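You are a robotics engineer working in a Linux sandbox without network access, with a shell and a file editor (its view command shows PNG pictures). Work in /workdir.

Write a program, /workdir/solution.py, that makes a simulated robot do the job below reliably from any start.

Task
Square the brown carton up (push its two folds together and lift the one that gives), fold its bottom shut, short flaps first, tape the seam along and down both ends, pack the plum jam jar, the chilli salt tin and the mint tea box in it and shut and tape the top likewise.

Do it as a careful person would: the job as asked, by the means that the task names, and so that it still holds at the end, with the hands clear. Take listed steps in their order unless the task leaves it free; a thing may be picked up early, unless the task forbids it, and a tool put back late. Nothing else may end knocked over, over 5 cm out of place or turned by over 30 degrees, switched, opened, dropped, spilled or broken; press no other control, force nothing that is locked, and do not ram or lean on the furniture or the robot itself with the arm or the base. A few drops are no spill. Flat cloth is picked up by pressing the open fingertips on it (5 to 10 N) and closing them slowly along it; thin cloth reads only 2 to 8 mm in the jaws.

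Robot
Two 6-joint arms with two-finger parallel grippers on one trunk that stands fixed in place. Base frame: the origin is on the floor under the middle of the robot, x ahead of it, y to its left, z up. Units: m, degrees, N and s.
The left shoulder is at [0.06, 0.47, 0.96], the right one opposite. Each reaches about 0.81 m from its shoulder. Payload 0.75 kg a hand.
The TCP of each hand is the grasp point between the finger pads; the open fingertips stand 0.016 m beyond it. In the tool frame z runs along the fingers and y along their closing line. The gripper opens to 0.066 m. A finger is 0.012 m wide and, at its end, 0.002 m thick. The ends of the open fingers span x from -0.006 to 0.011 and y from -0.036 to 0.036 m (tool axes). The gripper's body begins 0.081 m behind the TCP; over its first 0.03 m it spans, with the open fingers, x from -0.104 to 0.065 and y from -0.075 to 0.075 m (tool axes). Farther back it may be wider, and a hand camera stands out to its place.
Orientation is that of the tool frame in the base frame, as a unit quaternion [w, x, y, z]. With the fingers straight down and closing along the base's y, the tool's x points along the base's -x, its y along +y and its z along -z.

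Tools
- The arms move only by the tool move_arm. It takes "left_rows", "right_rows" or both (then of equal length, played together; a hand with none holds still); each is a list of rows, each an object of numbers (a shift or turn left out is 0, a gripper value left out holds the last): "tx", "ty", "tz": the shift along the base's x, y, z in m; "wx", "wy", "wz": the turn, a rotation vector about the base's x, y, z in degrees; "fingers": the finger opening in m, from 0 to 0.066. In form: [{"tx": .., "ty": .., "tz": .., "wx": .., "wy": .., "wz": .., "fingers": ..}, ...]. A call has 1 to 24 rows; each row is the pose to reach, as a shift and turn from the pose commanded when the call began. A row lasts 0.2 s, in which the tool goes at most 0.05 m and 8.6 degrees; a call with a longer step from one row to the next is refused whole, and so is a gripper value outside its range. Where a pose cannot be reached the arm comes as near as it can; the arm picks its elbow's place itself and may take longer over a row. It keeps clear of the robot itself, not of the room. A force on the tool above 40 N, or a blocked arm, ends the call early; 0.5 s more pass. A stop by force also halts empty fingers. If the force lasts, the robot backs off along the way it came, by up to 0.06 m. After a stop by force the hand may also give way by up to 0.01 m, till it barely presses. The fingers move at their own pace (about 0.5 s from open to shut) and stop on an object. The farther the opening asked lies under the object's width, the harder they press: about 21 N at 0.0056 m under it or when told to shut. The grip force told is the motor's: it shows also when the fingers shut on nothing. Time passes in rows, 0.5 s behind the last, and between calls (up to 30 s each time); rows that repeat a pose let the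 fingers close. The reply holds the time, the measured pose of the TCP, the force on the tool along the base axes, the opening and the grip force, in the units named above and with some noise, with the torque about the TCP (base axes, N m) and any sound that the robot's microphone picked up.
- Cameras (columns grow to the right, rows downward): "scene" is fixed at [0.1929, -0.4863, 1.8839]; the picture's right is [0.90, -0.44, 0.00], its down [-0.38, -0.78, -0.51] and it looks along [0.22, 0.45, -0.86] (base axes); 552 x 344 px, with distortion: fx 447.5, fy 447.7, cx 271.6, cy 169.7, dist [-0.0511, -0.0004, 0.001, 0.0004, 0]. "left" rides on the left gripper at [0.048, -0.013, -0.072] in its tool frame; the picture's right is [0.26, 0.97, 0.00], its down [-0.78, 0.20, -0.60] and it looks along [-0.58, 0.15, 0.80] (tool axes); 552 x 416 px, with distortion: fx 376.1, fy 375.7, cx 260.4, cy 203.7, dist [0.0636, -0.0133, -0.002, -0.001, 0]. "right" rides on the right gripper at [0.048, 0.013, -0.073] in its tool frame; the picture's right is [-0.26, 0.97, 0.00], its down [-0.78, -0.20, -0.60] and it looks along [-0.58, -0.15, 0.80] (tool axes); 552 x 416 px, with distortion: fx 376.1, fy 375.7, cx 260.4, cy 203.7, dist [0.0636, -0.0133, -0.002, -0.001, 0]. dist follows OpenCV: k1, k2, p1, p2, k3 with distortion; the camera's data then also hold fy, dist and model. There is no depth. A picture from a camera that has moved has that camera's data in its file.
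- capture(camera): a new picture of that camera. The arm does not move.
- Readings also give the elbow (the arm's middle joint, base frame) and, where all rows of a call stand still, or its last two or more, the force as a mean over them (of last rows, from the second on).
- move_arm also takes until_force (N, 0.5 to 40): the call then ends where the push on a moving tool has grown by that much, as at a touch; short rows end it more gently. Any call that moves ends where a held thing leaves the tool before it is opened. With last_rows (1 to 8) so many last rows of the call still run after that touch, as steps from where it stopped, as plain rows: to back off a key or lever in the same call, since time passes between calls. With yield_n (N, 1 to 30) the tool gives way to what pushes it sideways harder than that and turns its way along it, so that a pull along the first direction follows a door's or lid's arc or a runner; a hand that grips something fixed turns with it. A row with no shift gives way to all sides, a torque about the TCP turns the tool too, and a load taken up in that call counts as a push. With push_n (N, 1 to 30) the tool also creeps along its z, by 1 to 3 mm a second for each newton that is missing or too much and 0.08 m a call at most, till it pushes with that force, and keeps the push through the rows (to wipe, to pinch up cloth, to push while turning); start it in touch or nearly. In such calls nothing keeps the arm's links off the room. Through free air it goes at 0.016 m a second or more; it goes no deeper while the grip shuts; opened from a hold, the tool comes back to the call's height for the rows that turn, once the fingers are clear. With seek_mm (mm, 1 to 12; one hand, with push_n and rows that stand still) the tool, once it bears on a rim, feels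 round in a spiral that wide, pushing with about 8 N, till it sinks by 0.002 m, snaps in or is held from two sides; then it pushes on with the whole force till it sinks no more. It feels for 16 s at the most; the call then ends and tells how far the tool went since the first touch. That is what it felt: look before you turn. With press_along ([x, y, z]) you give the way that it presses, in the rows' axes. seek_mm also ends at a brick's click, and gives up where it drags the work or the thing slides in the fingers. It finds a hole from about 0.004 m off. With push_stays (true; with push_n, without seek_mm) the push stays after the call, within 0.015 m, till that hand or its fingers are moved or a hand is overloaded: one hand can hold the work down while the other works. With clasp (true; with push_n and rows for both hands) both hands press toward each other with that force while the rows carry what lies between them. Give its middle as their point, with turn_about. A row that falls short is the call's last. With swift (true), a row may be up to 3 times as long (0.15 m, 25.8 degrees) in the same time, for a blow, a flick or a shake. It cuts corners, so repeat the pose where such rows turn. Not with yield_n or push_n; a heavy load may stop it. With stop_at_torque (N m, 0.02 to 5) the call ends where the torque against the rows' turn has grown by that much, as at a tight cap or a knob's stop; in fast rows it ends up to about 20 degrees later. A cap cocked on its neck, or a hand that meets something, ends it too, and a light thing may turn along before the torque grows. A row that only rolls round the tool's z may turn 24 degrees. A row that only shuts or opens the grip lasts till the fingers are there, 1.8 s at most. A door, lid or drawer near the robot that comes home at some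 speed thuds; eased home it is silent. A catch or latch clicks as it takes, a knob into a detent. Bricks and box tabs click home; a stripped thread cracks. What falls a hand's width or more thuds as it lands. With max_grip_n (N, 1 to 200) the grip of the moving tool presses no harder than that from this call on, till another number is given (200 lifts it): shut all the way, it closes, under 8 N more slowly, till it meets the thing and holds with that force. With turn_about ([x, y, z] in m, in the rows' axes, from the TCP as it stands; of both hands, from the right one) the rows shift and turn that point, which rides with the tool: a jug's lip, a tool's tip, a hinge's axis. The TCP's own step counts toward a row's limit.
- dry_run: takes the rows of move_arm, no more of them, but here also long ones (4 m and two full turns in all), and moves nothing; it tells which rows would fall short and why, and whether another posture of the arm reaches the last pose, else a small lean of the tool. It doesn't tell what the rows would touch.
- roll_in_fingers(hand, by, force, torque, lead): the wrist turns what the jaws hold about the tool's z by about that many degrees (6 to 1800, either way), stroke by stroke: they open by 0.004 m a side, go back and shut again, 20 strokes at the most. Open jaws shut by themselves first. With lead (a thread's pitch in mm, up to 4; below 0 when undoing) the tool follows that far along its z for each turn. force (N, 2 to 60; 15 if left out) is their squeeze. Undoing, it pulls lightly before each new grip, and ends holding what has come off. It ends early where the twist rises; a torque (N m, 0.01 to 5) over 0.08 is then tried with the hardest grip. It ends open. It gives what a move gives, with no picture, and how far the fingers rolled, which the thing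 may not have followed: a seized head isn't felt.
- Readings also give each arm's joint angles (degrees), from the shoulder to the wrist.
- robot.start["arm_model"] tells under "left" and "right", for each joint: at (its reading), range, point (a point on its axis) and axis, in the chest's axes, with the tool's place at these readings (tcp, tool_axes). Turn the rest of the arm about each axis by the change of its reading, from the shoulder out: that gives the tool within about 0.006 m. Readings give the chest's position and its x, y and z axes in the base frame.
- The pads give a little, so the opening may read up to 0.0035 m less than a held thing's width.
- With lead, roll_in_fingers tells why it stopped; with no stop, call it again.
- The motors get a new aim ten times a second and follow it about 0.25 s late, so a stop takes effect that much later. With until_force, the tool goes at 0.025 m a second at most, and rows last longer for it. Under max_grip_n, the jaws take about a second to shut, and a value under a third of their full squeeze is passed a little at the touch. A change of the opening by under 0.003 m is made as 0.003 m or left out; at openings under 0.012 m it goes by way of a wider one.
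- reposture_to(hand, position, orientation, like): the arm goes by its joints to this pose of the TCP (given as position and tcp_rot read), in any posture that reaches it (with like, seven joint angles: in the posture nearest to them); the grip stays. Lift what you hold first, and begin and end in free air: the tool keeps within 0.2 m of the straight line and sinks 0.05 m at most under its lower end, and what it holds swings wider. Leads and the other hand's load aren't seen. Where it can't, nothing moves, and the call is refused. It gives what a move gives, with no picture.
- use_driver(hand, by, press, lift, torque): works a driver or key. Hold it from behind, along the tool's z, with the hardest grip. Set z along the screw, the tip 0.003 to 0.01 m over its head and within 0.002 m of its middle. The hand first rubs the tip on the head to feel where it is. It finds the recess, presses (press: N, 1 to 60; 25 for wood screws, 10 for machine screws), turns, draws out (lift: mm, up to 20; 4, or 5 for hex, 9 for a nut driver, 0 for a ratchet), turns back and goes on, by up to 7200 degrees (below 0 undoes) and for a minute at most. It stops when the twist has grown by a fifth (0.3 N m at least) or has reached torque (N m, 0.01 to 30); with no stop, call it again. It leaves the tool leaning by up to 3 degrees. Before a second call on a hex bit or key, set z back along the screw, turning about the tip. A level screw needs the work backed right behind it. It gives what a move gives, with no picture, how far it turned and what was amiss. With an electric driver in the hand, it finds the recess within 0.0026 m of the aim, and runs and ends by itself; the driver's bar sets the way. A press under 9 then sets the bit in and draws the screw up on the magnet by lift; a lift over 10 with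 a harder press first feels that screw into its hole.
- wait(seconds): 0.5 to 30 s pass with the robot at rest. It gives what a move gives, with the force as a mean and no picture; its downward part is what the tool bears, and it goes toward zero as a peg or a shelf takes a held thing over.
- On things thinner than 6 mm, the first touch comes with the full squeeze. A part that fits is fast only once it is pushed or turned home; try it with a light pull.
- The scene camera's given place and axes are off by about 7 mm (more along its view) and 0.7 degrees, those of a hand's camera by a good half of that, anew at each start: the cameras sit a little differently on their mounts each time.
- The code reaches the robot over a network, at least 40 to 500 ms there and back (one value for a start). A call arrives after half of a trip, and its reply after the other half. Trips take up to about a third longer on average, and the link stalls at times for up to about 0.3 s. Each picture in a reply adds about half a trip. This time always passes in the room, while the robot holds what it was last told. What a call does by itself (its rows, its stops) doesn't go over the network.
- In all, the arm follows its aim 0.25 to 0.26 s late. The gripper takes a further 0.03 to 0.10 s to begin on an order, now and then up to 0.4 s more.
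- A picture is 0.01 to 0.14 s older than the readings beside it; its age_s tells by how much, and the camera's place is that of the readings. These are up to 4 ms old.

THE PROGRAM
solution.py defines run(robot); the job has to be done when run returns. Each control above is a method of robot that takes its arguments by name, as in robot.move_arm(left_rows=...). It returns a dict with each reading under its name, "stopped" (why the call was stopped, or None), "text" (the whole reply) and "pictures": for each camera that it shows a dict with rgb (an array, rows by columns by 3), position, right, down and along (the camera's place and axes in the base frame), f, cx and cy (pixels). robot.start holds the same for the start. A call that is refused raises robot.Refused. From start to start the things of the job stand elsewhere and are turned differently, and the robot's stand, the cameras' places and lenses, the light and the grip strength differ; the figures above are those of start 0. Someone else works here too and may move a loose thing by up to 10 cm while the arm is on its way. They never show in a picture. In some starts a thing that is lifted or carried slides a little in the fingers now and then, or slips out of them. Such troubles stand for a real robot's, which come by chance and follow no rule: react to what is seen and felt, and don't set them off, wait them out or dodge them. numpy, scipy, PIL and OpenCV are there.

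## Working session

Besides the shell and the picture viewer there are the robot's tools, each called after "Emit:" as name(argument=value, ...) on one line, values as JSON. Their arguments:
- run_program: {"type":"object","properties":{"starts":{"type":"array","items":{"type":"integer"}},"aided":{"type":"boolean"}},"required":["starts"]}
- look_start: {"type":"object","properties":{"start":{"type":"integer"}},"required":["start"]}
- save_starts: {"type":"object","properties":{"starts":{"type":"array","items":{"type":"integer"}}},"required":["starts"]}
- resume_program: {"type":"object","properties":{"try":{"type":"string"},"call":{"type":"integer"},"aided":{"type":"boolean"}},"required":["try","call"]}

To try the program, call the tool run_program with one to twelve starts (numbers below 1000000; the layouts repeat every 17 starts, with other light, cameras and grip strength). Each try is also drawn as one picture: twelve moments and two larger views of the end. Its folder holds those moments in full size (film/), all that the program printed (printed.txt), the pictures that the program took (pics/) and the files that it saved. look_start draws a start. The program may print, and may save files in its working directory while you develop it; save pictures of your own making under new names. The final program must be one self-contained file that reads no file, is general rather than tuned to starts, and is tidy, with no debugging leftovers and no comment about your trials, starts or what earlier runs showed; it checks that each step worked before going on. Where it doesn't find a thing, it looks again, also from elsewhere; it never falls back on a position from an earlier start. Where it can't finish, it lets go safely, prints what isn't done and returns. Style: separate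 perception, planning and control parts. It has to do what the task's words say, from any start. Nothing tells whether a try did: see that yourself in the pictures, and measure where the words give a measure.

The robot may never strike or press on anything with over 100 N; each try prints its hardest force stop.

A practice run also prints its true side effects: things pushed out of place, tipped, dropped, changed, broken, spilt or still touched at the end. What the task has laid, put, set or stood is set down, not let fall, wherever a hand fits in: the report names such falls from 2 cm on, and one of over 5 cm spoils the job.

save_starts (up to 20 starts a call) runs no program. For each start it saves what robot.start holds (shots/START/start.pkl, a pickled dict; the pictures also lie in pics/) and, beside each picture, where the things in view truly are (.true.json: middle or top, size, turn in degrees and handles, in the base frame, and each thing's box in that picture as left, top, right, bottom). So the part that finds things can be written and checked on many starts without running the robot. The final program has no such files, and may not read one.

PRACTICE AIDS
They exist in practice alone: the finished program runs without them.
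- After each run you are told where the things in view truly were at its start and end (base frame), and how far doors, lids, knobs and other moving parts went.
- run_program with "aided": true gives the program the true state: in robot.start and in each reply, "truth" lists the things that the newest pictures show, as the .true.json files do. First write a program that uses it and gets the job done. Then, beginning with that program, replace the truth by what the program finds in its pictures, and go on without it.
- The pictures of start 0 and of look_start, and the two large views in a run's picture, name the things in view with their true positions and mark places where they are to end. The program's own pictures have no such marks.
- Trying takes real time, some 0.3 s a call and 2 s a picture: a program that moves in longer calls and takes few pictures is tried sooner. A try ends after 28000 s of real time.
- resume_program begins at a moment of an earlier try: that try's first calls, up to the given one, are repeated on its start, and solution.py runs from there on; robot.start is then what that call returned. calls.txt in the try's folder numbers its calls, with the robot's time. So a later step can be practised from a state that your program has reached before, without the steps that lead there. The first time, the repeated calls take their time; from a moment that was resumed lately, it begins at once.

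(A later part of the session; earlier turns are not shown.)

```bash
cd /workdir; wc -l src/*.py; cat src/f_job.py
```

```text
   175 src/a_geometry.py
   161 src/b_models.py
   313 src/c_perception.py
   213 src/c_perception2.py
   156 src/d_planning.py
   250 src/d_planning2.py
   180 src/e_control.py
   640 src/f_job.py
  2088 total


# ======================================================================================
# The job
# ======================================================================================

SURE = 0.5                              # share of its edges that confirms a thing
NEARBY, ANYWHERE = 0.02, 0.12           # how far from its last place a thing is looked for
SHUT = (90, 90, 90, 90)


def require(condition, otherwise):
    if not condition:
        raise Trouble(otherwise)


class Bench:
    """Keeps track of the things on the table, and brings the hands to them."""

    def __init__(self, robot):
        self.arms = Arms(robot)
        self.eyes = Eyes(robot, self.arms)
        self.cartons = []               # what the carton may be like, the likeliest first
        self.gun, self.hold = None, None
        self.things = {}                # those that still stand outside

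    @property
    def carton(self):
        return self.cartons[0]

    def expect(self, carton):
        self.cartons = [carton, self.carton]

    def obstacles(self, but=None):
        if self.gun is None:
            return [CLUTTER, LEAFLET]
        things = [self.carton, *self.things.values()] + ([] if self.hold else [self.gun])
        return [LEAFLET] + [box for thing in things if thing is not but for box in thing.boxes()]

    def travel(self, targets, but=None):
        self.arms.travel(targets, self.obstacles(but))

    def step_aside(self, *hands):
        self.travel({hand: ASIDE for hand in hands})

    def locate(self, name, find, guesses, hands, spare):
        """Looks near the guesses, then widely round them, then again with spare hands from above."""
        for attempt in range(2):
            views = self.eyes.views(hands)
            found, share = best_fit(find(views, guess, NEARBY) for guess in guesses)
            if share < SURE + 0.1:
                found, share = best_fit([(found, share)] + [find(views, guess, ANYWHERE) for guess in guesses])
            if share > SURE:
                return found
            if attempt or not spare:
                raise Trouble(f"the {name} is not to be seen")
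            self.step_aside(*spare)
            hands = spare[:1]
            self.travel({hands[0]: overlooking(hands[0], guesses[0].centre)})

    def see_carton(self, hands=(LEFT, RIGHT), spare=()):
        carton = self.locate("carton", find_carton, self.cartons, hands, spare)
        self.cartons = [carton if carton.attitude == "flat" else replace(carton, play=np.minimum(carton.play, 8))]

    def see_gun(self, hands=(LEFT,), spare=(LEFT,)):
        self.gun = self.locate("tape gun", lambda views, gun, radius: find_gun(views, gun, radius, 8 + 320 * radius),
                               [self.gun], hands, spare)

    def see_thing(self, item, hands=(RIGHT,)):
        self.things[item] = self.locate(item.name, find_standing, [self.things[item]], hands, (RIGHT,))

    def approach(self, hover, look):
        """Goes to the poses that hover() gives and looks from there, till the thing is where they expect it."""
        for _ in range(4):
            self.travel(hover())
            look()
            if all(np.linalg.norm(reachable(hand, pose).p - self.arms.goal(hand).p) < 0.015
                   for hand, pose in hover().items()):
                return
        raise Trouble("a thing does not stay where it is")

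    def approach_carton(self, hover):
        attitude = self.carton.attitude

        def look():
            self.see_carton()
            require(self.carton.attitude == attitude, "the carton does not lie as it did")

        self.approach(lambda: hover(self.carton), look)

    def survey(self):
        """Finds all things, and learns the errors of the arms and cameras from views of the flat carton."""
        self.gun = None
        self.travel(both(lambda hand: PARKED))
        for hand in SIDE:
            self.arms.reposture(hand, PARKED)
        flat, share = find_flat([self.eyes.view(SCENE)])
        if share < SURE:
            self.travel({LEFT: overlooking(LEFT, vec(0.4, 0.05, TABLE))})
            flat, share = find_flat(self.eyes.views([LEFT]))
        require(share > SURE, "the flat carton is not to be seen")
        views = []
        for hand in SIDE:
            for q in calibration_postures(hand, flat):
                self.travel({hand: q})
                views.append(self.eyes.view(hand))
            self.travel({hand: PARKED})
        scene = self.eyes.view(SCENE)
        again, share = fit_pose([scene], flat_shape, flat)
        require(share > SURE and np.linalg.norm(again.centre - flat.centre) < 0.003, "the carton has been moved")
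        self.eyes.errors, flat = calibrate(scene, views, again)
        for hand in SIDE:
            self.arms.set_errors(hand, self.eyes.errors[hand][6:12], self.eyes.errors[hand][12:] / 1000)
        self.cartons = [flat]
        self.things = {item: self.locate(item.name, lambda views, thing, _: find_standing(views, thing, 0.33),
                                         [Standing(vec(0.45, -0.27, TRAY + item.height), 0, item)], (), (RIGHT,))
                       for item in ITEMS}
        self.gun = self.locate("tape gun", lambda views, gun, _: find_gun(views, gun, 0.28, 60),
                               [Gun(vec(0.58, 0.32, GUN_HEIGHT), 0)], (), (LEFT,))


class Job(Bench):
    """The steps of the job. Each looks first at what is left to do, so that it can be tried again."""

    def __init__(self, robot):
        super().__init__(robot)
        self.gun_home, self.slots, self.carried = None, None, None
        self.bare = None                # how many spots in each part of the tape's path lack tape

    # ---- The tape gun ----

    def take_gun(self):
        """Lifts the gun in a light grip, in which it swings down till its handle rests against the hand."""
        arms = self.arms
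        self.approach(lambda: {LEFT: gun_hover(gun_grasp(self.gun))}, self.see_gun)
        self.gun_home = self.gun_home or self.gun
        grasp = gun_grasp(self.gun)
        arms.move(LEFT, shifted(grasp, 0.045 * Z))
        arms.settle(LEFT)
        arms.move(LEFT, grasp, speed=0.012)
        arms.settle(LEFT)
        arms.grip([LEFT], 0.0, max_grip_n=13)
        require(0.016 < arms.width(LEFT) < 0.028, "the fingers have missed the tape gun's handle")
        self.set_hold(HANGING)
        arms.shift({LEFT: 0.165 * Z}, speed=0.01)
        arms.grip([LEFT], 0.0, max_grip_n=200)
        require(arms.width(LEFT) > 0.016, "the tape gun has left the hand")

    def set_hold(self, hold):
        self.hold = hold
        self.arms.carry(LEFT, gun_load(hold))

    def put_gun(self, place):
        """Lays the gun down nose first; it swings back in the fingers as the handle sinks."""
        arms, skew = self.arms, wrap(heading(gun_grasp(place).R[:, 0]) - place.yaw)
        middle = place.point(-0.14, 0.05, 0)
        place = Gun(middle + rz(skew) @ (place.centre - middle), place.yaw + skew)
        end = gun_grasp(place)._replace(opening=0.0)
        self.travel({LEFT: shifted(end, place.axes @ vec(0.02, 0, 0.16))})
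        arms.move(LEFT, shifted(end, place.axes @ vec(0.02, 0, 0.11)))
        arms.settle(LEFT)
        arms.move(LEFT, shifted(end, place.axes @ vec(0.008, 0, 0.05)), speed=0.008)
        arms.carry(LEFT, NO_LOAD._replace(weight=2.0))
        arms.move(LEFT, end, speed=0.006)
        arms.carry(LEFT, NO_LOAD)
        arms.move(LEFT, end)
        arms.grip([LEFT], 0.05)
        self.gun, self.hold = place, None
        arms.shift({LEFT: 0.05 * Z}, speed=0.012)
        arms.move(LEFT, gun_hover(gun_grasp(place)))
        self.see_gun()

    # ---- Squaring the carton up and standing it bottom up ----

    def lay_out(self):
        """Drags the flat carton to where there is room to square it."""
        arms = self.arms
        for _ in range(5):
            place, crowded = squaring_place(self.carton, self.gun, self.things.values())
            if crowded and np.linalg.norm(self.gun.centre - GUN_REST.centre) > 0.03:
                self.take_gun()
                self.put_gun(GUN_REST)
                continue
            if (np.abs(self.carton.centre - place.centre) < (0.009, 0.015, 1)).all() and abs(wrap(self.carton.yaw)) < 4.5:
                return
            self.approach_carton(lambda flat: raised(dragging(drag_stroke(flat, place))[0], 0.05))
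            stroke = drag_stroke(self.carton, place)
            steps, press = dragging(stroke), both(lambda hand: -4 * Z)
            arms.follow([raised(steps[0], 0.008)])
            arms.follow(steps[:1], speed=0.005, push=press)
            self.expect(stroke[-1])
            arms.follow(steps[1:], speed=0.01, push=press)
            arms.shift(both(lambda hand: 0.005 * Z))
            arms.shift(both(lambda hand: 0.05 * Z))
            self.see_carton(spare=(LEFT, RIGHT))
        raise Trouble("the flat carton does not follow the fingers")

    def feel_table(self, flat):
        """Sets both hands' fingertips on the table beside the flat carton, which tells their true height."""
        arms = self.arms
        step = {LEFT: pinning(flat, 0.018, 0.001), RIGHT: shifted(hooking(flat, 2), flat.axes @ vec(0, -0.016, -0.001))}
        arms.follow([raised(step, 0.014)])
        arms.settle(LEFT, RIGHT)
        arms.follow([step], speed=0.005, push=both(lambda hand: -5.5 * Z))
        for hand in SIDE:
            arms.arm[hand].base = arms.arm[hand].base + arms.lack(hand)[2] * Z
        arms.follow([{LEFT: pinning(flat, 0.012, 0.0075), RIGHT: step[RIGHT]}], speed=0.005)
        arms.settle(LEFT)

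    def pin(self, flat):
        """Slides the left fingertips against the upper layer's edge and presses the lower layer down."""
        arms = self.arms
        for height in (0.0075, 0.009, 0.006):
            arms.move(LEFT, pinning(flat, 0.012, height), speed=0.005)
            arms.settle(LEFT)
            arms.move(LEFT, pinning(flat, -0.003, height), speed=0.004)
            arms.move(LEFT, pinning(flat, -0.003, 0.0045), push=-8.3 * Z)
            if abs(arms.lack(LEFT)[2]) < 0.002:
                return
            arms.move(LEFT, pinning(flat, -0.003, 0.014))
        raise Trouble("the left fingertips find no hold on the flat carton's lower layer")

    def square_up(self):
        arms = self.arms
        self.see_carton((), (LEFT, RIGHT))
        if self.carton.attitude == "flat":
            self.lay_out()
            self.approach_carton(lambda flat: raised({LEFT: pinning(flat, 0.018, 0), RIGHT: hooking(flat, 2)}, 0.06))
            flat = self.carton
            require(abs(flat.centre[0] - SQUARING_X) < 0.025 and abs(flat.yaw) < 10, "the flat carton has been moved")
            self.feel_table(flat)
            self.pin(flat)
            arms.move(RIGHT, hooking(flat, 2), speed=0.004, push=hook_push(flat, 0))
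            flat = replace(flat, centre=flat.centre - arms.lack(RIGHT)[1] * Y)
            self.expect(opened(flat, 90))
            for start, end in zip((2, 8, 15, 30, 60), (8, 15, 30, 60, 90)):
                arms.move(RIGHT, *(hooking(flat, angle) for angle in np.linspace(start, end, 4)),
                          speed=0.007, push=hook_push(flat, end))
            arms.move(RIGHT, *(hooking(flat, angle) for angle in np.linspace(90, 135, 8)), speed=0.01, push=vec(0, 1, -3))
            arms.wait(13)
            arms.shift({LEFT: 0.005 * Z})
            arms.move(LEFT, pinning(flat, 0.016, 0.012), pinning(flat, 0.03, 0.08), speed=0.012)
            arms.move(RIGHT, *(hooking(flat, angle) for angle in np.linspace(135, 78, 8)), speed=0.012)
            arms.shift({RIGHT: vec(0, -0.02, 0.04)})
            self.see_carton(spare=(LEFT, RIGHT))
        require(self.carton.attitude == "lying" and abs(self.carton.shear) < 12, "the carton has not opened square")

    def stand_up(self):
        arms = self.arms
        self.see_carton(spare=(LEFT, RIGHT))
        if self.carton.attitude == "lying":
            self.approach_carton(lambda carton: pinching(carton, 0, 0.05, 0.04))
            arms.follow([pinching(self.carton, 0, 0.05)], speed=0.015)
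            arms.grip(SIDE, 0.0, max_grip_n=200)
            steps, stood = standing_up(self.carton)
            self.expect(stood)
            arms.follow(steps, speed=0.025)
            arms.follow([pinching(stood, 90, 0.0)], speed=0.008)
            arms.grip(SIDE, 0.04)
            arms.follow([pinching_from_above(stood, 0.04), raised(pinching_from_above(stood, 0.04), 0.04)])
            self.see_carton(spare=(LEFT, RIGHT))
        require(self.carton.attitude == "bottom up", "the carton does not stand")
        self.bring_to_work()

    def bring_to_work(self):
        """Carries the standing carton by its upright flaps to the work place."""
        arms = self.arms
        self.approach_carton(lambda carton: raised(pinching_from_above(carton, 0.04), 0.04))
        arms.follow([pinching_from_above(self.carton, 0.04)], speed=0.015)
        arms.grip(SIDE, 0.0, max_grip_n=200)
        steps = spinning(self.carton)
        self.expect(moved_to(self.carton, WORK, 1, self.carton.centre[2]))
        arms.follow(steps, speed=0.02)
        arms.grip(SIDE, 0.04)
        arms.shift(both(lambda hand: 0.04 * Z))
        self.see_carton(spare=(LEFT, RIGHT))
        require(self.at_work(), "the carton is not at the work place")

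    def at_work(self):
        return np.linalg.norm((self.carton.centre - WORK.centre)[:2]) < 0.02 and abs(self.carton.yaw - WORK.yaw) < 6

    # ---- Folding ----

    def fold_short_bottom(self):
        """Folds the short flaps so far in that they spring back to about level."""
        arms = self.arms
        self.approach_carton(lambda carton: raised(overfolding(carton, 0, 0.025), 0.04))
        carton = self.carton
        arms.follow([overfolding(carton, 0, 0.014)])
        self.cartons = [replace(carton, upper=(88, 88, 0, 0), play=(40, 40, 8, 8))]
        arms.follow([overfolding(carton, angle) for angle in np.linspace(0, 170, 12)], speed=0.02)
        arms.wait(6)
        arms.follow([overfolding(carton, angle) for angle in np.linspace(170, 70, 6)], speed=0.02)
        arms.follow([raised(overfolding(carton, 50), 0.07)])
        self.see_carton(spare=(LEFT, RIGHT))
        require(min(self.carton.upper[:2]) > 65, "the short flaps do not stay down")

    def long_hover(self, carton, hand):
        return folding_long(carton, hand, min(carton.upper[LONG_FLAP[hand]], 40), 0.026)

    def shut_bottom(self):
        """Folds the long flaps from both sides at once, since the empty carton would slide."""
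        arms = self.arms
        if max(self.carton.upper[2:]) < 25 and min(self.carton.upper[:2]) < 65:
            self.fold_short_bottom()
        self.approach_carton(lambda carton: both(lambda hand: shifted(self.long_hover(carton, hand), 0.04 * Z)))
< truncated lines 317-349 >
...ve(RIGHT, self.long_hover(carton, RIGHT))
        arms.settle(RIGHT)
        for angle in np.linspace(min(carton.upper[OUTER], 40), 68, 5)[1:]:
            arms.move(RIGHT, folding_long(carton, RIGHT, angle), speed=0.012, push=flap_push(carton, RIGHT, angle))
        self.lay_bar(carton)

    def tuck_short_top(self):
        arms = self.arms

        def hover(carton):
            return tucking(carton, min(*carton.upper[:2], 40), 0.02)

        self.approach_carton(lambda carton: raised(hover(carton), 0.045))
        carton = self.carton
        arms.follow([hover(carton)])
        arms.settle(LEFT, RIGHT)
        self.cartons = [replace(carton, upper=(60, 60, *carton.upper[2:]), play=(48, 48, 8, 8))]
        arms.follow([tucking(carton, angle) for angle in np.linspace(min(*carton.upper[:2], 40), 104, 10)],
                    speed=0.012, push=both(lambda hand: -2 * Z))
        arms.follow([{LEFT: tucking(carton, 104, radius=0.04, along=-0.005)[LEFT], RIGHT: straddling(carton, 0.004)}],
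                    speed=0.008, push={LEFT: -6 * Z, RIGHT: -3 * Z})
        arms.move(RIGHT, straddling(carton, 0.014), speed=0.005, push=-9 * Z)
        arms.shift({LEFT: carton.axes @ vec(0, 0.03, 0.03)})
        arms.shift({LEFT: carton.axes @ vec(0, 0.04, 0.07)})

    def lay_bar(self, carton):
        """The right fingers take over both long flaps, and the left hand leaves."""
        arms = self.arms
        arms.move(RIGHT, barring(carton, height=0.018), speed=0.008, push=carton.axes @ vec(-4, 0, -7))
        arms.move(RIGHT, barring(carton), speed=0.008, push=-13 * Z)
        arms.shift({LEFT: 0.012 * Z})
        arms.shift({LEFT: carton.axes @ vec(-0.06, 0.03, 0.08)})
        self.press_bar(carton)

    def press_bar(self, carton):
        self.arms.move(RIGHT, barring(carton), speed=0.008, push=-17 * Z)
        require(abs(self.arms.lack(RIGHT)[2]) < 0.012, "the long flaps do not go down")
        self.cartons = [replace(carton, upper=SHUT, play=(0, 0, 0, 0))]
        self.see_carton((LEFT,))

    # ---- Taping ----

    def roll(self, stations, ahead=0.0, down=0.0, across=0.0, speed=0.006, turn=4):
        """Takes the roller through (along, height, lean) stations, pushing ahead and down with so many newtons."""
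        self.arms.move(LEFT, *(rolling(self.hold, self.carton, *station, across) for station in stations),
                       push=self.carton.axes @ vec(0, ahead, -down), speed=speed, turn=turn)
        require(self.arms.width(LEFT) > 0.016, "the tape gun has left the hand")

    def roller(self, hand=None):
        """Where the roller is over the top: across the seam, along it and above it."""
        hand = hand or self.arms.pose(LEFT)
        return (hand.p + hand.R @ self.hold.roller - self.carton.on_top(0, 0)) @ self.carton.axes

    def correct_roller(self, error):
        """Takes the roller to be farther across, along and up by that much than was thought."""
        shift = self.arms.goal(LEFT).R.T @ self.carton.axes @ error
        self.set_hold(self.hold._replace(roller=self.hold.roller + shift))

    def see_roller(self):
        """Finds the seam, and the roller as it presses on the top, with the right camera. Tells whether it did."""
        view, (across, along, _) = self.eyes.view(RIGHT, [RIGHT]), self.roller()
        roller, share = find_roller(view, self.carton.on_top(across, along, ROLLER), self.arms.pose(LEFT).R @ self.hold.axes)
        seen, sure = find_seam(view, self.carton)
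        if min(share, sure) < SURE:
            return False
        self.correct_roller(((roller - seen.centre) @ seen.axes[:, 0] - self.roller(self.arms.goal(LEFT))[0]) * X)
        return True

    def aim_roller(self):
        """Sets the roller down lightly beside the seam, to feel and see how the gun hangs."""
        self.travel({LEFT: rolling(self.hold, self.carton, -0.075, 0.05, 0, -0.05)})
        self.roll([(-0.07, 0.024, 0)], across=-0.05, speed=0.012)
        self.roll([(-0.067, ROLLER, 0)], 0, 5.5, -0.05)
        for along, across in ((-0.063, -0.05), (-0.055, -0.06), (-0.05, -0.045)):
            self.correct_roller((self.roller()[2] - ROLLER) * -Z)
            self.roll([(along, ROLLER, 0)], 0, 5.5, across)
            if self.see_roller():
                return
        raise Trouble("the roller is not to be seen by the seam")

    def lay(self, part, start, stations, ahead, down):
        """Rolls through stations; if no tape is heard to unwind, again, harder and a little to each side."""
        self.arms.heard = ""
        for harder, across in ((1, 0), (1.2, 0.007), (1.2, -0.007)):
            if start or across:
                self.roll([start or stations[0]], 0, 0 if start else 3, across, 0.012)
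            self.roll(stations[:1], ahead * harder, down * harder, across)
            self.roll(stations[1:], ahead * harder, down * harder, across)
            if "rip" in self.arms.heard or not self.bare[part]:
                self.correct_roller(-across * X)
                return True
        return False

    def tape_near_end(self):
        """Sticks the tape's end to the near wall and takes the roller round the edge."""
        self.roll([(-0.07, 0.03, 0)], across=self.roller()[0], speed=0.012)
        self.roll([(-0.145, 0.03, 0), (-0.14, -0.04, 0)], speed=0.025)
        self.lay("near end", (-0.134, -0.05, 0), [(-WALL, -0.05, 0), (-WALL, -0.008, 0)], 8.5, -0.5)
        self.roll([(-WALL, 0.0, 0)], 3, -1)
        self.roll([(-0.122, 0.025, 0)])
        stuck = self.lay("near half", (-0.097, 0.025, 0), [(-0.097, ROLLER, 0), (-0.068, ROLLER, 0)], 0, 9)
        require(stuck or self.carton.taped, "the tape does not stick to the top")
        self.correct_roller((self.roller()[2] - ROLLER) * -Z)
        self.cartons = [replace(self.carton, taped=True)]

    def tape_seam(self):
        """The right fingers make way for the roller, and come back behind it."""
        arms = self.arms
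        arms.shift({RIGHT: 0.008 * Z})
        arms.move(RIGHT, barring(self.carton, -0.012, 0.04, 0.047), speed=0.02)
        self.see_roller()
        arms.move(RIGHT, barring(self.carton, -0.04, 0.045, 0.07))
        self.lay("near half", None, [(-0.068, ROLLER, 0), (0, ROLLER, 10)], 0, 9)
        self.lay("far half", None, [(0, ROLLER, 10), (0.075, ROLLER, 22), (0.09, ROLLER, 28)], 0, 9)
        arms.move(RIGHT, barring(self.carton, -0.025, 0.02, -0.018), speed=0.025)
        arms.move(RIGHT, barring(self.carton, -0.025, 0, -0.018), speed=0.008, push=-17 * Z)

    def tape_far_end(self):
        """Rolls round the far edge and down the wall, then tips the blade onto the tape."""
        self.roll([(0.102, ROLLER, 35)], 0, 10)
        self.roll([(0.112, ROLLER, 42)], 0, 5)
        self.roll([(0.122, 0.006, 50), (0.126, -0.006, 56)], 0, 1.3)
        self.lay("far end", (0.126, -0.017, 60), [(WALL, -0.017, 60), (WALL, -0.058, 60)], -8.5, 0)
        self.arms.heard = ""
        for lean in (48, 41, 35, 29, 23):
            self.roll([(WALL, -0.054, lean)], -4.6, 1.3, turn=3)
            if "snap" in self.arms.heard:
                break
        self.roll([(0.15, -0.05, 35)], speed=0.008)
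        self.roll([(0.165, 0.04, 30)], speed=0.015)

    def see_shut(self, spare=()):
        """Looks at the carton, whose long flaps may have sprung open if they were shut."""
        if min(self.carton.upper) > 80:
            self.cartons = [self.carton, replace(self.carton, upper=(90, 90, 45, 45), play=(0, 0, 28, 28), taped=False)]
        self.see_carton(spare=spare)

    def check_tape(self):
        self.travel(both(lambda hand: inspecting(hand, self.carton)))
        self.see_shut()
        require(self.carton.taped, "the tape does not hold the flaps shut")
        self.bare = find_bare(self.eyes.views(SIDE), self.carton)
        lacking = [part for part, spots in self.bare.items() if spots]
        require(not lacking, "tape is lacking at the " + " and the ".join(lacking))

    def close(self, shut, gun_place):
        """Shuts the upper flaps, unless tape holds them already, and tapes them."""
        self.see_shut(spare=(LEFT, RIGHT))
        if self.carton.taped:
            self.approach_carton(lambda carton: {RIGHT: barring(carton, height=0.04)})
            self.press_bar(self.carton)
        else:
            self.bare = {"near end": 3, "near half": 5, "far half": 5, "far end": 3}
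            shut()
        self.take_gun()
        self.aim_roller()
        self.tape_near_end()
        self.tape_seam()
        self.tape_far_end()
        self.arms.shift({RIGHT: 0.008 * Z})
        self.arms.shift({RIGHT: 0.06 * Z})
        self.put_gun(gun_place or self.gun_home)
        self.check_tape()

    def close_bottom(self):
        self.close(self.shut_bottom, GUN_REST)

    def close_top(self):
        self.close(self.shut_top, None)

    # ---- Turning over and packing ----

    def turn_over(self):
        arms = self.arms
        self.see_carton(spare=(LEFT, RIGHT))
        if self.carton.attitude == "bottom up":
            self.step_aside(RIGHT)
            middle, yaw, _, slope = turning_over(self.carton)[0]
            hover = clasping(middle + 0.13 * Z, yaw, 0, slope, 0.04)
            arms.reposture(RIGHT, arms.posture(RIGHT, hover[RIGHT], flipped=True))
            self.travel({LEFT: hover[LEFT]})
            self.see_carton()
            stages = turning_over(self.carton)
            arms.follow([clasping(*stages[0], 0.016)])
            arms.settle(LEFT, RIGHT)
            self.expect(replace(PACKING, shear=-self.carton.shear, play=(8, 8, 8, 8)))
            for stage in stages:
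                arms.follow([clasping(*stage, 0.001)], speed=0.008, turn=5,
                            push=both(lambda hand: -7 * SIDE[hand] * rz(stage[1]) @ Y))
            middle, yaw, turned, slope = stages[-1]
            arms.follow([clasping(middle, yaw, turned, slope, 0.012)], speed=0.005)
            arms.follow([clasping(middle + 0.065 * Z, yaw, turned, -25, 0.025),
                         clasping(middle + 0.17 * Z, yaw, turned, -30, 0.05)])
            arms.reposture(RIGHT, ASIDE)
            self.see_carton(spare=(LEFT, RIGHT))
        require(self.carton.attitude == "upright", "the carton has not turned over")

    def spread_flaps(self):
        """Bends the top flaps outwards, to make room for the hand."""
        arms = self.arms
        for walls in (SHORT_FLAP, LONG_FLAP):
            self.approach_carton(lambda carton: raised(spreading(carton, walls, 17), 0.06))
            carton = self.carton
            arms.follow([spreading(carton, walls, 17)])
            self.cartons = [replace(carton, upper=tuple(-24 if wall in walls.values() else carton.upper[wall] for wall in range(4)),
                                    play=(24, 24, 24, 24))]
            arms.follow([spreading(carton, walls, angle) for angle in np.linspace(0, -65, 5)], speed=0.01)
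            arms.follow([spreading(carton, walls, angle) for angle in np.linspace(-40, 0, 4)], speed=0.015)
            arms.shift(both(lambda hand: 0.06 * Z))
        self.step_aside(LEFT, RIGHT)
        self.see_carton((), (LEFT, RIGHT))
        require(max(self.carton.upper) < -8, "the top flaps do not stay spread")

    def pack(self, item):
        arms = self.arms
        self.slots = self.slots or share_slots(self.things.values())
        slot = self.slots[item]

        def grasp():
            thing = self.things[item]
            return thing_grasp(thing, slot.tilt, self.obstacles(but=thing))

        self.see_thing(item, ())
        self.approach(lambda: {RIGHT: shifted(grasp()[0], (0.116 - item.height) * Z)}, lambda: self.see_thing(item))
        pose, yaw = grasp()
        arms.move(RIGHT, shifted(pose, 0.035 * Z))
        arms.settle(RIGHT)
        arms.move(RIGHT, pose, speed=0.012)
        arms.grip([RIGHT], 0.0, max_grip_n=item.grip)
        require(0.044 < arms.width(RIGHT) < 0.056, f"the fingers have missed the {item.name}")
        thing = self.things.pop(item)
        self.carried = thing
        arms.carry(RIGHT, thing_load(thing, pose))
        arms.shift({RIGHT: 0.08 * Z}, speed=0.015)

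        def placing(height):
            turn = rz(self.carton.yaw + 90 - yaw)
            point = in_slot(self.carton, item, slot).centre + turn @ (pose.p - thing.centre)
            return Pose(point + height * Z, turn @ pose.R, 0.0)

        self.approach(lambda: {RIGHT: placing(0.17)}, lambda: self.see_carton((RIGHT,)))
        arms.move(RIGHT, placing(0.075), speed=0.025)
        arms.settle(RIGHT)
        arms.move(RIGHT, placing(0.012), speed=0.012)
        arms.carry(RIGHT, NO_LOAD)
        arms.move(RIGHT, placing(-0.001), speed=0.005)
        arms.grip([RIGHT], OPEN)
        self.carried = None
        arms.shift({RIGHT: 0.055 * Z}, speed=0.015)
        packed, share = find_standing([self.eyes.view(RIGHT)], in_slot(self.carton, item, slot), NEARBY)
        arms.move(RIGHT, placing(0.17)._replace(opening=OPEN))
        require(share > SURE, f"the {item.name} is not to be seen in the carton")

    def finish(self):
        self.travel(both(lambda hand: PARKED))

    def steps(self):
        return [("finding the things", self.survey),
                ("squaring the carton up", self.square_up),
                ("standing it bottom up", self.stand_up),
                ("shutting and taping its bottom", self.close_bottom),
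                ("turning it over", self.turn_over),
                ("spreading its top flaps", self.spread_flaps),
                *((f"packing the {item.name}", lambda item=item: self.pack(item)) for item in ITEMS),
                ("shutting and taping its top", self.close_top),
                ("taking the hands away", self.finish)]

    def let_go(self):
        """Takes the hands off the carton and clear of it, and lays the gun down."""
        arms = self.arms
        if not self.hold and not self.carried:
            arms.grip(SIDE, 0.04)
        arms.shift(both(lambda hand: 0.01 * Z))
        for hand in SIDE:
            if arms.pose(hand).p[2] < 1.0:
                arms.shift({hand: (1.0 - arms.pose(hand).p[2]) * Z}, speed=0.02)
        for hand in SIDE:
            if not (hand == LEFT and self.hold):
                arms.reposture(hand, ASIDE)
        if self.hold:
            self.put_gun(GUN_REST)

    def attempt(self, name, step):
        for _ in range(3):
            try:
                step()
                return True
            except (Trouble, self.arms.robot.Refused) as trouble:
                print(f"Trouble in {name}: {trouble}.")
            try:
                self.let_go()
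            except (Trouble, self.arms.robot.Refused) as trouble:
                print(f"Trouble in letting go: {trouble}.")
        return False


def run(robot):
    job = Job(robot)
    steps = job.steps()
    while steps and job.attempt(*steps[0]):
        steps.pop(0)
    print("Not done: " + "; ".join(name for name, _ in steps) + "." if steps else "The job is done.")
```

```bash
cd /workdir; cat src/d_planning.py src/d_planning2.py
```

```text
# ======================================================================================
# Planning
# ======================================================================================

REACH = 0.598                                   # of the wrist from the shoulder, short of a straight arm
PARKED = vec(-45, -20, 112, 0, 88, -20)         # clear of the scene camera's view of the table
ASIDE = vec(0, -20, 112, 0, 88, 0)              # clear of its view of the carton
CLUTTER = Box(vec(0.5, 0, 0.78), np.eye(3), vec(0.3, 0.6, 0.04))      # whatever lies about at first
LEAFLET = Box(vec(0.773, 0.03, 0.843), ry(25), vec(0.1, 0.26, 0.16))     # where it may stand, leaning back
WORK = Carton(vec(0.378, 0.045, MIDDLE_HEIGHT["bottom up"]), -47, "bottom up")
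PACKING = Carton(vec(0.385, 0.018, MIDDLE_HEIGHT["upright"]), -40, "upright", lower=(90, 90, 90, 90))
SQUARING_X = 0.476                               # where the flat carton leaves the left hand room before the deck
GUN_REST = Gun(vec(0.56, 0.42, GUN_HEIGHT), 8)

Load = namedtuple("Load", "weight centre contact parts")        # in tool axes
NO_LOAD = Load(0.0, 0 * Z, TIP * Z, ())
Body = namedtuple("Body", "q opening load")


def reachable(hand, pose):
    """The pose, leant towards the shoulder about the fingertips as far as the reach demands."""
    tip = pose.p + TIP * pose.R[:, 2]
    axis = unit(np.cross(pose.R[:, 2], tip - shoulder(hand)))
    for lean in np.arange(0, 25, 0.5):
        leant = at_tip(tip, from_rotvec(axis * lean) @ pose.R, pose.opening)
        if np.linalg.norm(leant.p - HAND * leant.R[:, 2] - shoulder(hand)) <= REACH:
            return leant
    raise OutOfReach(f"the {hand} arm cannot reach {np.round(pose.p, 3)}")


def sample_motion(start, steps, speed, turn):
    """Rows of (joint angles, opening) for each hand, in straight lines through steps of poses."""
    rows, q = [], dict(start)
    origin = {hand: forward(hand, q[hand]) for hand in q}
    for step in steps:
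        count = 1 + int(max(max(np.linalg.norm(pose.p - origin[hand].p) / speed,
                                np.linalg.norm(to_rotvec(pose.R @ origin[hand].R.T)) / turn)
                            for hand, pose in step.items()) - 1e-6)
        for index in range(1, count + 1):
            for hand, pose in step.items():
                q[hand] = nearest_posture(hand, reachable(hand, between(origin[hand], pose, index / count)), q[hand])
                if joint_margin(q[hand]) < 0:
                    raise OutOfReach(f"a joint of the {hand} arm would meet its limit")
            rows.append({hand: (q[hand], pose.opening) for hand, pose in step.items()})
        origin.update(step)
    return rows


def joint_line(hand, start, end):
    """Joint angles from start to end, in steps that the tool can make in a row."""
    way = [forward(hand, start + (end - start) * share).p for share in np.linspace(0, 1, 9)]
    turn = np.linalg.norm(np.abs(end - start) @ [[1, 0, 0], [0, 1, 0], [0, 1, 0], [0, 0, 1], [0, 1, 0], [0, 0, 1]])
    count = 1 + int(max(np.linalg.norm(np.diff(way, axis=0), axis=1).max() * 8 / 0.042, turn / 8))
    return [start + (end - start) * index / count for index in range(1, count + 1)]


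def clearance(parts, boxes, other=None):
    """Least distance of an arm's parts from boxes and from a tree of the other arm's points."""
    points = np.concatenate(parts)
    least = min(box_distance(points, box).min() for box in boxes)
    return least if other is None else min(least, other.query(points, distance_upper_bound=0.06)[0].min() - 0.012)


def body_points(hand, body):
    return np.concatenate(arm_parts(hand, body.q, body.opening, body.load.parts))


def find_route(hand, body, end, boxes, other):
    """Joint angles that lead an arm to an end, clear of the boxes and of the other arm; None if there are none."""
    @cache
    def room(*q):
        return clearance([body_points(hand, body._replace(q=q))], boxes, other)

    def ways_out(q):
        pose, ways = forward(hand, q), [[q]]
        for shift in (0.05 * Z, 0.11 * Z, 0.18 * Z, vec(-0.045, 0, 0.09), -0.07 * pose.R[:, 2]):
            try:
                rows = sample_motion({hand: q}, [{hand: shifted(pose, shift)}], 0.03, 7)
                ways.append([q] + [row[hand][0] for row in rows])
            except OutOfReach:
                pass
        ways += [way + joint_line(hand, way[-1], way[-1] - vec(0, lift, 0, 0, 0, 0))
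                 for way in (ways[0], ways[-1]) for lift in (15, 32)]
        need = min(0.015, room(*q) - 0.003)
        return [way for way in ways if all(room(*angles) >= need for angles in way[1:])], need

    if joint_margin(end) < 0 or room(*end) < -0.006:
        return None
    (outs, need_out), (ins, need_in) = ways_out(body.q), ways_out(end)
    options = [(out, joint_line(hand, out[-1], back[-1]), back) for out in outs for back in ins]
    options += [(out, joint_line(hand, out[-1], ASIDE) + joint_line(hand, ASIDE, back[-1]), back)
                for out in outs for back in ins]
    options.sort(key=lambda option: sum(map(len, option)))
    for wanted, (out, middle, back) in product((0.02, 0.011), options):
        growth = 0.004 * np.arange(len(middle))
        needs = np.minimum(wanted, np.minimum(need_out + growth, need_in + growth[::-1]))
        if all(room(*q) >= need for q, need in zip(middle, needs)):
            return out[1:] + middle + back[-2::-1]
    return None


def plan_travel(bodies, ends, boxes):
    """Lists of rows that take the arms to their ends: together where they keep apart, else one after the other."""
    def apart(row):
        left, right = (body_points(hand, bodies[hand]._replace(q=row[hand][0])) for hand in SIDE)
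        return cKDTree(left).query(right, distance_upper_bound=0.025)[0].min() > 0.025

    for order in permutations(ends):
        now, routes = dict(bodies), {}
        for hand in order:
            other = RIGHT if hand == LEFT else LEFT
            route = find_route(hand, now[hand], ends[hand], boxes, cKDTree(body_points(other, now[other])))
            if route is None:
                break
            routes[hand] = [(q, now[hand].opening) for q in route]
            now[hand] = now[hand]._replace(q=ends[hand])
        else:
            rows = [{hand: route[min(index, len(route) - 1)] for hand, route in routes.items()}
                    for index in range(max(map(len, routes.values())))]
            if len(routes) == 1 or all(map(apart, rows)):
                return [rows]
            return [[{hand: row} for row in route] for hand, route in routes.items()]
    raise OutOfReach(f"no free way for the {' and the '.join(ends)} arm")


def looking(hand, target, R, distance):
    """Pose whose camera sees a point between the open fingers."""
    side = SIDE[hand]
    return Pose(target - R @ (vec(0.048, -0.013 * side, -0.072) + distance * unit((-0.62, 0.13 * side, 0.78))), R, OPEN)


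def calibration_postures(hand, flat, count=7):
    """Postures as unlike each other as can be from which a hand's camera sees the flat carton, in a short round."""
    options = []
    for sway, pitch, roll, distance in product(range(-45, 46, 15), range(-50, 21, 14), range(-120, 121, 30),
                                               (0.27, 0.35)):
        R = rz(heading(flat.centre - shoulder(hand))) @ rx(sway) @ ry(pitch) @ rz(roll) @ DOWN
        pose = looking(hand, flat.point(0, 0.015, 0), R, distance)
        if pose.p[2] - flat.centre[2] < 0.7 * distance - 0.045:
            continue
        if np.linalg.norm(pose.p - HAND * R[:, 2] - shoulder(hand)) < REACH - 0.01:
            q = postures(hand, pose)[0]
            if (abs(q[3]) < 75 and 25 < q[4] < 112 and abs(q[5]) < 100
                    and clearance(arm_parts(hand, q, OPEN), ROOM + [LEAFLET]) > 0.04):
                options.append(q)
    if len(options) < count:
        raise Trouble(f"the {hand} hand cannot get a good view of the carton")
    options = np.array(options)
    scaled = options / vec(25, 25, 35, 45, 30, 70)
    chosen = [np.linalg.norm(scaled - scaled.mean(0), axis=1).argmax()]
    while len(chosen) < count:
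        chosen.append(np.linalg.norm(scaled[:, None] - scaled[chosen], axis=2).min(1).argmax())
    return min(permutations(options[chosen]),
               key=lambda order: np.abs(np.diff([ASIDE, *order, ASIDE], axis=0)).max(1).sum())


def both(value_of):
    return {hand: value_of(hand) for hand in SIDE}


def raised(step, height):
    return {hand: shifted(pose, height * Z) for hand, pose in step.items()}


def overlooking(hand, target):
    """A pose from which a hand's camera sees what lies round a point."""
    return reachable(hand, looking(hand, target, rz(heading(target - shoulder(hand))) @ ry(-5) @ DOWN, 0.33))


# ---- Squaring the carton up ----

def opened(flat, angle):
    """The carton that the flat one becomes when its near fold is lifted by that angle."""
    return Carton(flat.point(0, 0.075 - HALF_SHORT * cosd(angle), 0.002 + HALF_SHORT * sind(angle)), flat.yaw,
                  "lying", 90 - angle)


def drag_stroke(flat, place):
    """Poses of the flat carton in a stroke that takes it to its place, or as near as the hands can turn it."""
    turn = wrap(place.yaw - flat.yaw)
    end = place.centre - np.interp(abs(turn), [46, 60], [0, 0.07]) * X
    return [Flat(flat.centre + (end - flat.centre) * share, flat.yaw + np.clip(turn, -46, 46) * share)
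            for share in np.linspace(0, 1, 7)]


def dragging(stroke):
    """Both hands' fingertips on the flat carton along a stroke."""
    middle = (stroke[0].yaw + stroke[-1].yaw) / 2
    return [both(lambda hand: at_tip(flat.point(*rz(-middle) @ Y * 0.1 * SIDE[hand]) + 0.011 * Z,
                                     rx(-8 * SIDE[hand]) @ DOWN)) for flat in stroke]


def squaring_place(flat, gun, things):
    """Where the flat carton has room to be squared, and whether the gun would be in its way."""
    least = max(thing.centre[1] for thing in things) + 0.31
    gun_points = np.concatenate(GUN_PARTS) @ gun.axes.T + gun.centre
    most = min(0.07, gun_points[:, 1].min() - 0.26)
    place = Flat(vec(SQUARING_X, max(least, min(most, flat.centre[1])), TABLE), 0)
    first = drag_stroke(flat, place)
    boxes = [box for pose in (*first[1:], *drag_stroke(first[-1], place), opened(place, 135)) for box in pose.boxes()]
    return place, clearance([gun_points], boxes) < 0.012


def pinning(flat, short, height):
    """Left fingertips so far short of the upper layer's edge, beneath which the lower layer stands out a little."""
    return at_tip(flat.point(-0.1195 - short, 0.085, height), flat.axes @ ry(-42) @ frame(-Z, Y))


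def hooking(flat, angle):
    """Right hand with its lower finger under the near fold, which it has lifted by that angle."""
    tilt = np.interp(angle, [45, 100], [18, 45])
    fold = vec(-0.04, -0.03, 0.007) + rx(-angle) @ vec(0, -0.152, 0) - 0.002 * sind(angle) * Y
    under = rx(min(tilt - 5, 90 - angle)) @ Z * np.interp(angle, [30, 80], [0.0105, 0.02])
    return at_tip(flat.point(*(fold - under)), flat.axes @ rx(tilt) @ DOWN, 0.05, -1)


def hook_push(flat, angle):
    """Force that pushes the two folds together and keeps the finger under the near one."""
    return flat.axes @ vec(-0.3, 1, -0.6 * min(angle / 60, 1)) * np.interp(angle, [8, 30, 60], [5.9, 3.5, 2.3])


# ---- Standing it up and turning it over ----

def pinching(carton, tipped, opening, back=0.0):
    """Both hands at the short bottom flaps of a carton that is tipped so far from lying towards bottom up."""
    def pose(hand):
        R = carton.axes @ ry(tipped - 62) @ DOWN
        return Pose(carton.point(*ry(tipped) @ vec(-0.1095, HALF_LONG * SIDE[hand], 0)) - back * R[:, 2], R, opening)

    return both(pose)


def pinching_from_above(carton, opening):
    return {hand: pose._replace(R=carton.axes @ ry(-10 * SIDE[hand]) @ DOWN)
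            for hand, pose in pinching(carton, 90, opening).items()}


def moved_to(carton, place, share, height):
    """The carton so far on its way to a place, with its middle at that height."""
    centre = carton.centre + (place.centre - carton.centre) * share
    return replace(carton, centre=vec(*centre[:2], height), yaw=carton.yaw + wrap(place.yaw - carton.yaw) * share)


def standing_up(carton):
    """Steps that lift the lying carton, tip it and set it down bottom up, and the carton as it then stands."""
    lifted = replace(carton, centre=vec(0.45, min(carton.centre[1], 0.04), 0.885))
    stood = Carton(vec(0.345, 0, MIDDLE_HEIGHT["bottom up"]), 0, "bottom up", carton.shear)
    steps = [pinching(replace(carton, centre=carton.centre + 0.03 * Z), 0, 0.0)]
    steps += [pinching(moved_to(lifted, stood, share, 0.885 + 0.007 * sind(180 * share)), 90 * share, 0.0)
              for share in np.linspace(0, 1, 10)]
    return steps, stood


def spinning(carton):
    """Steps that carry the standing carton by its flaps to the work place."""
    low = MIDDLE_HEIGHT["bottom up"] - 0.001
    way = [(share, low + 0.011) for share in np.linspace(0, 1, 7)] + [(1, low)]
    return [pinching_from_above(moved_to(carton, WORK, *point), 0.0) for point in way]


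def clasping(middle, yaw, turned, slope, gap):
    """The hands on the end walls: the open left one turns the carton, the right one's tips are the pivot."""
    axes, up = rz(yaw), ry(-turned) @ Z
    fingers = -(cosd(slope) * Y + sind(slope) * up)
    left = axes @ frame(fingers, np.cross(fingers, ry(-turned) @ X))
    right = axes @ frame(cosd(48) * Y - sind(48) * ry(-20) @ Z, ry(-20) @ Z) @ rz(-90)
    return {LEFT: at_tip(middle + axes @ Y * (0.109 + gap + 0.004 * abs(sind(slope))), left, OPEN),
            RIGHT: at_tip(middle - axes @ Y * (0.111 + gap), right)}


def turning_over(carton):
    """(middle, yaw, turned, slope) at each stage of turning the clasped carton over and setting it down."""
    here, there, end = carton.centre * (1, 1, 0), vec(0.365, 0.03, 0), PACKING.centre * (1, 1, 0)
    stages = [(here + 0.85 * Z, carton.yaw, 0, 30), (here + 0.862 * Z, carton.yaw, 0, 28), (there + 0.875 * Z, -28, 0, 10)]
    stages += [(there + height * Z, -28, turned, slope) for turned, slope, height in (
        (20, 5, 0.895), (45, 0, 0.9), (70, 0, 0.9), (90, 0, 0.9), (112, 0, 0.895), (135, 0, 0.89), (160, -3, 0.88),
        (180, -6, 0.85))]
    return stages + [(end + 0.825 * Z, PACKING.yaw, 180, -17), (end + 0.805 * Z, PACKING.yaw, 180, -22)]


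# ---- Folding flaps ----

SHORT_FLAP, LONG_FLAP = {LEFT: FAR, RIGHT: NEAR}, {LEFT: INNER, RIGHT: OUTER}


def overfolding(carton, angle, off=0.002):
    """Both hands on the short flaps of the empty carton, which they can fold far past level."""
    radius, lean = np.interp(angle, [110, 150], [0.05, 0.035]), np.interp(angle, [0, 90, 120, 170], [25, 18, 14, 0])
    return both(lambda hand: at_tip(carton.flap_point(SHORT_FLAP[hand], angle, radius, off, 0.008),
                                    carton.axes @ rx(-SIDE[hand] * lean) @ ry(-6) @ DOWN))


def spreading(carton, walls, angle):
    """Both hands on the inner faces of two opposite flaps."""
    if walls is SHORT_FLAP:
        turns, radius, off = {LEFT: ry(-10), RIGHT: ry(0)}, 0.055, -0.004
    else:
        turns, radius, off = {LEFT: ry(-18) @ rx(-5), RIGHT: rx(20) @ ry(8)}, 0.06, -0.007
    return both(lambda hand: at_tip(carton.flap_point(walls[hand], angle, radius, off), carton.axes @ turns[hand] @ DOWN))


def tucking(carton, angle, off=0.002, radius=0.052, along=0.012):
    """Both hands on the short flaps of the full carton: the left one shut, the right one with its nearer finger."""
    return {LEFT: at_tip(carton.flap_point(FAR, angle, radius, off + 0.002, along), carton.axes @ rx(-42) @ rz(-90) @ DOWN),
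            RIGHT: at_tip(carton.flap_point(NEAR, angle, radius, off, along), carton.axes @ rx(10) @ ry(3) @ DOWN, OPEN, -1)}


def straddling(carton, depth):
    """The open right hand with a finger on each short flap."""
    return at_tip(carton.point(0.026, 0.046, SHORT_CREASE - depth), carton.axes @ rx(10) @ ry(3) @ DOWN, OPEN, 1)


def folding_long(carton, hand, angle, off=0.005, radius=0.06):
    """A hand on its long flap. The two push in line at first, then part so as to pass each other at the seam."""
    if hand == LEFT:
        turn, along = rx(-14) @ ry(-34), np.interp(angle, [60, 85], [0.006, 0.028])
    else:
        turn, along = rz(-12) @ ry(np.interp(angle, [0, 60], [35, 55])), np.interp(angle, [60, 66], [0.006, -0.012])
    return at_tip(carton.flap_point(LONG_FLAP[hand], angle, radius, off, along), carton.axes @ turn @ DOWN)


def flap_push(carton, hand, angle):
    """Force that holds a long flap at that angle."""
    return carton.axes @ vec(SIDE[hand] * cosd(angle), 0, -sind(angle)) * 0.11 * angle


def barring(carton, along=-0.012, height=0.0, across=-0.023):
    """The right fingers laid across the seam, which holds both long flaps down."""
    R = carton.axes @ rz(-6) @ ry(62) @ DOWN
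    return at_tip(carton.on_top(across, along, height) + 0.003 * R[:, 0], R)


# ---- The tape gun ----

WALL = HALF_LONG + 0.002 + ROLLER               # from the carton's middle to the roller on an end wall


def gun_hover(grasp):
    return shifted(grasp, 0.11 * Z + 0.035 * unit(grasp.R[:, 0] * (1, 1, 0)))


def gun_grasp(gun):
    """The left hand round the gun's handle, askew as far as its last joint demands and leant as the deck allows."""
    for skew, lean in product(sorted(range(-24, 25, 2), key=abs), (25, 20, 15, 10, 5)):
        grasp = Pose(gun.point(-0.199, 0.033, -0.0025), rz(gun.yaw + skew) @ ry(-lean) @ DOWN @ rz(180), 0.05)
        way = np.array([postures(LEFT, reachable(LEFT, pose))[0]
                        for pose in (grasp, gun_hover(grasp), shifted(grasp, 0.2 * Z))])
        if (np.abs(way[:, 5]).max() < 168 and np.ptp(way[:, 5]) < 90
                and clearance(arm_parts(LEFT, way[0], grasp.opening), ROOM[1:]) > 0.012):
            return grasp
    raise OutOfReach("the left hand cannot take the tape gun")


def gun_load(hold, weight=4.0):
    return Load(weight, vec(0.05, 0, 0.06), hold.roller, [hold.roller + part @ hold.axes.T for part in GUN_PARTS])


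def rolling(hold, carton, along, height, lean, across=0.0):
    """Left hand with the roller so far along the seam and above the top, and the gun leant ahead so far."""
    R = carton.axes @ rx(-lean) @ np.column_stack([-Z, -Y, -X]) @ hold.axes.T
    return Pose(carton.on_top(across, along, height) - R @ hold.roller, R, 0.0)


def inspecting(hand, carton):
    """A pose from which a hand's camera sees its end wall of the shut carton, and the top."""
    side = SIDE[hand]
    R = carton.axes @ (rz(-55) if hand == LEFT else rz(90)) @ ry(-10) @ DOWN
    return reachable(hand, looking(hand, carton.point(0, side * 0.09, 0.03), R, 0.24))


# ---- Packing ----

Slot = namedtuple("Slot", "along floor tilt")
SLOTS = (Slot(-0.062, 0.748, -3), Slot(0.002, 0.7445, 12), Slot(0.066, 0.748, 25))
GRIP_DEPTH = 0.01                               # of the tool's centre point under a thing's top


def share_slots(things):
    """The farther off a thing stands, the more the hand leans to reach it, and the farther is its slot."""
    order = sorted(things, key=lambda thing: np.linalg.norm(thing.centre - shoulder(RIGHT)))
    return {thing.item: slot for thing, slot in zip(order, SLOTS)}


def thing_grasp(thing, tilt, others):
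    """The right hand round a thing's top, turned so that the fingers miss its neighbours. Also gives that turn."""
    def pose(yaw):
        return reachable(RIGHT, Pose(thing.centre - GRIP_DEPTH * Z, rz(yaw) @ ry(-tilt) @ DOWN, OPEN))

    def merit(yaw):
        room = clearance(arm_parts(RIGHT, postures(RIGHT, pose(yaw))[0], OPEN)[:-2], ROOM[1:] + others)
        return min(room, 0.012) - abs(yaw - 10) * 1e-5

    yaw = max(wrap(thing.yaw, 90) + vec(-90, 0, 90) if thing.item.square else range(-60, 91, 15), key=merit)
    return pose(yaw), yaw


def thing_load(thing, grasp):
    box, = thing.boxes()
    outline = box.centre + box_outline(-box.half, box.half, 0.014) @ box.axes.T
    return Load(1.0, 0.02 * Z, TIP * Z, [(outline - grasp.p) @ grasp.R])


def in_slot(carton, item, slot):
    return Standing(vec(*carton.point(0, slot.along, 0)[:2], slot.floor + item.height), carton.yaw, item)
```

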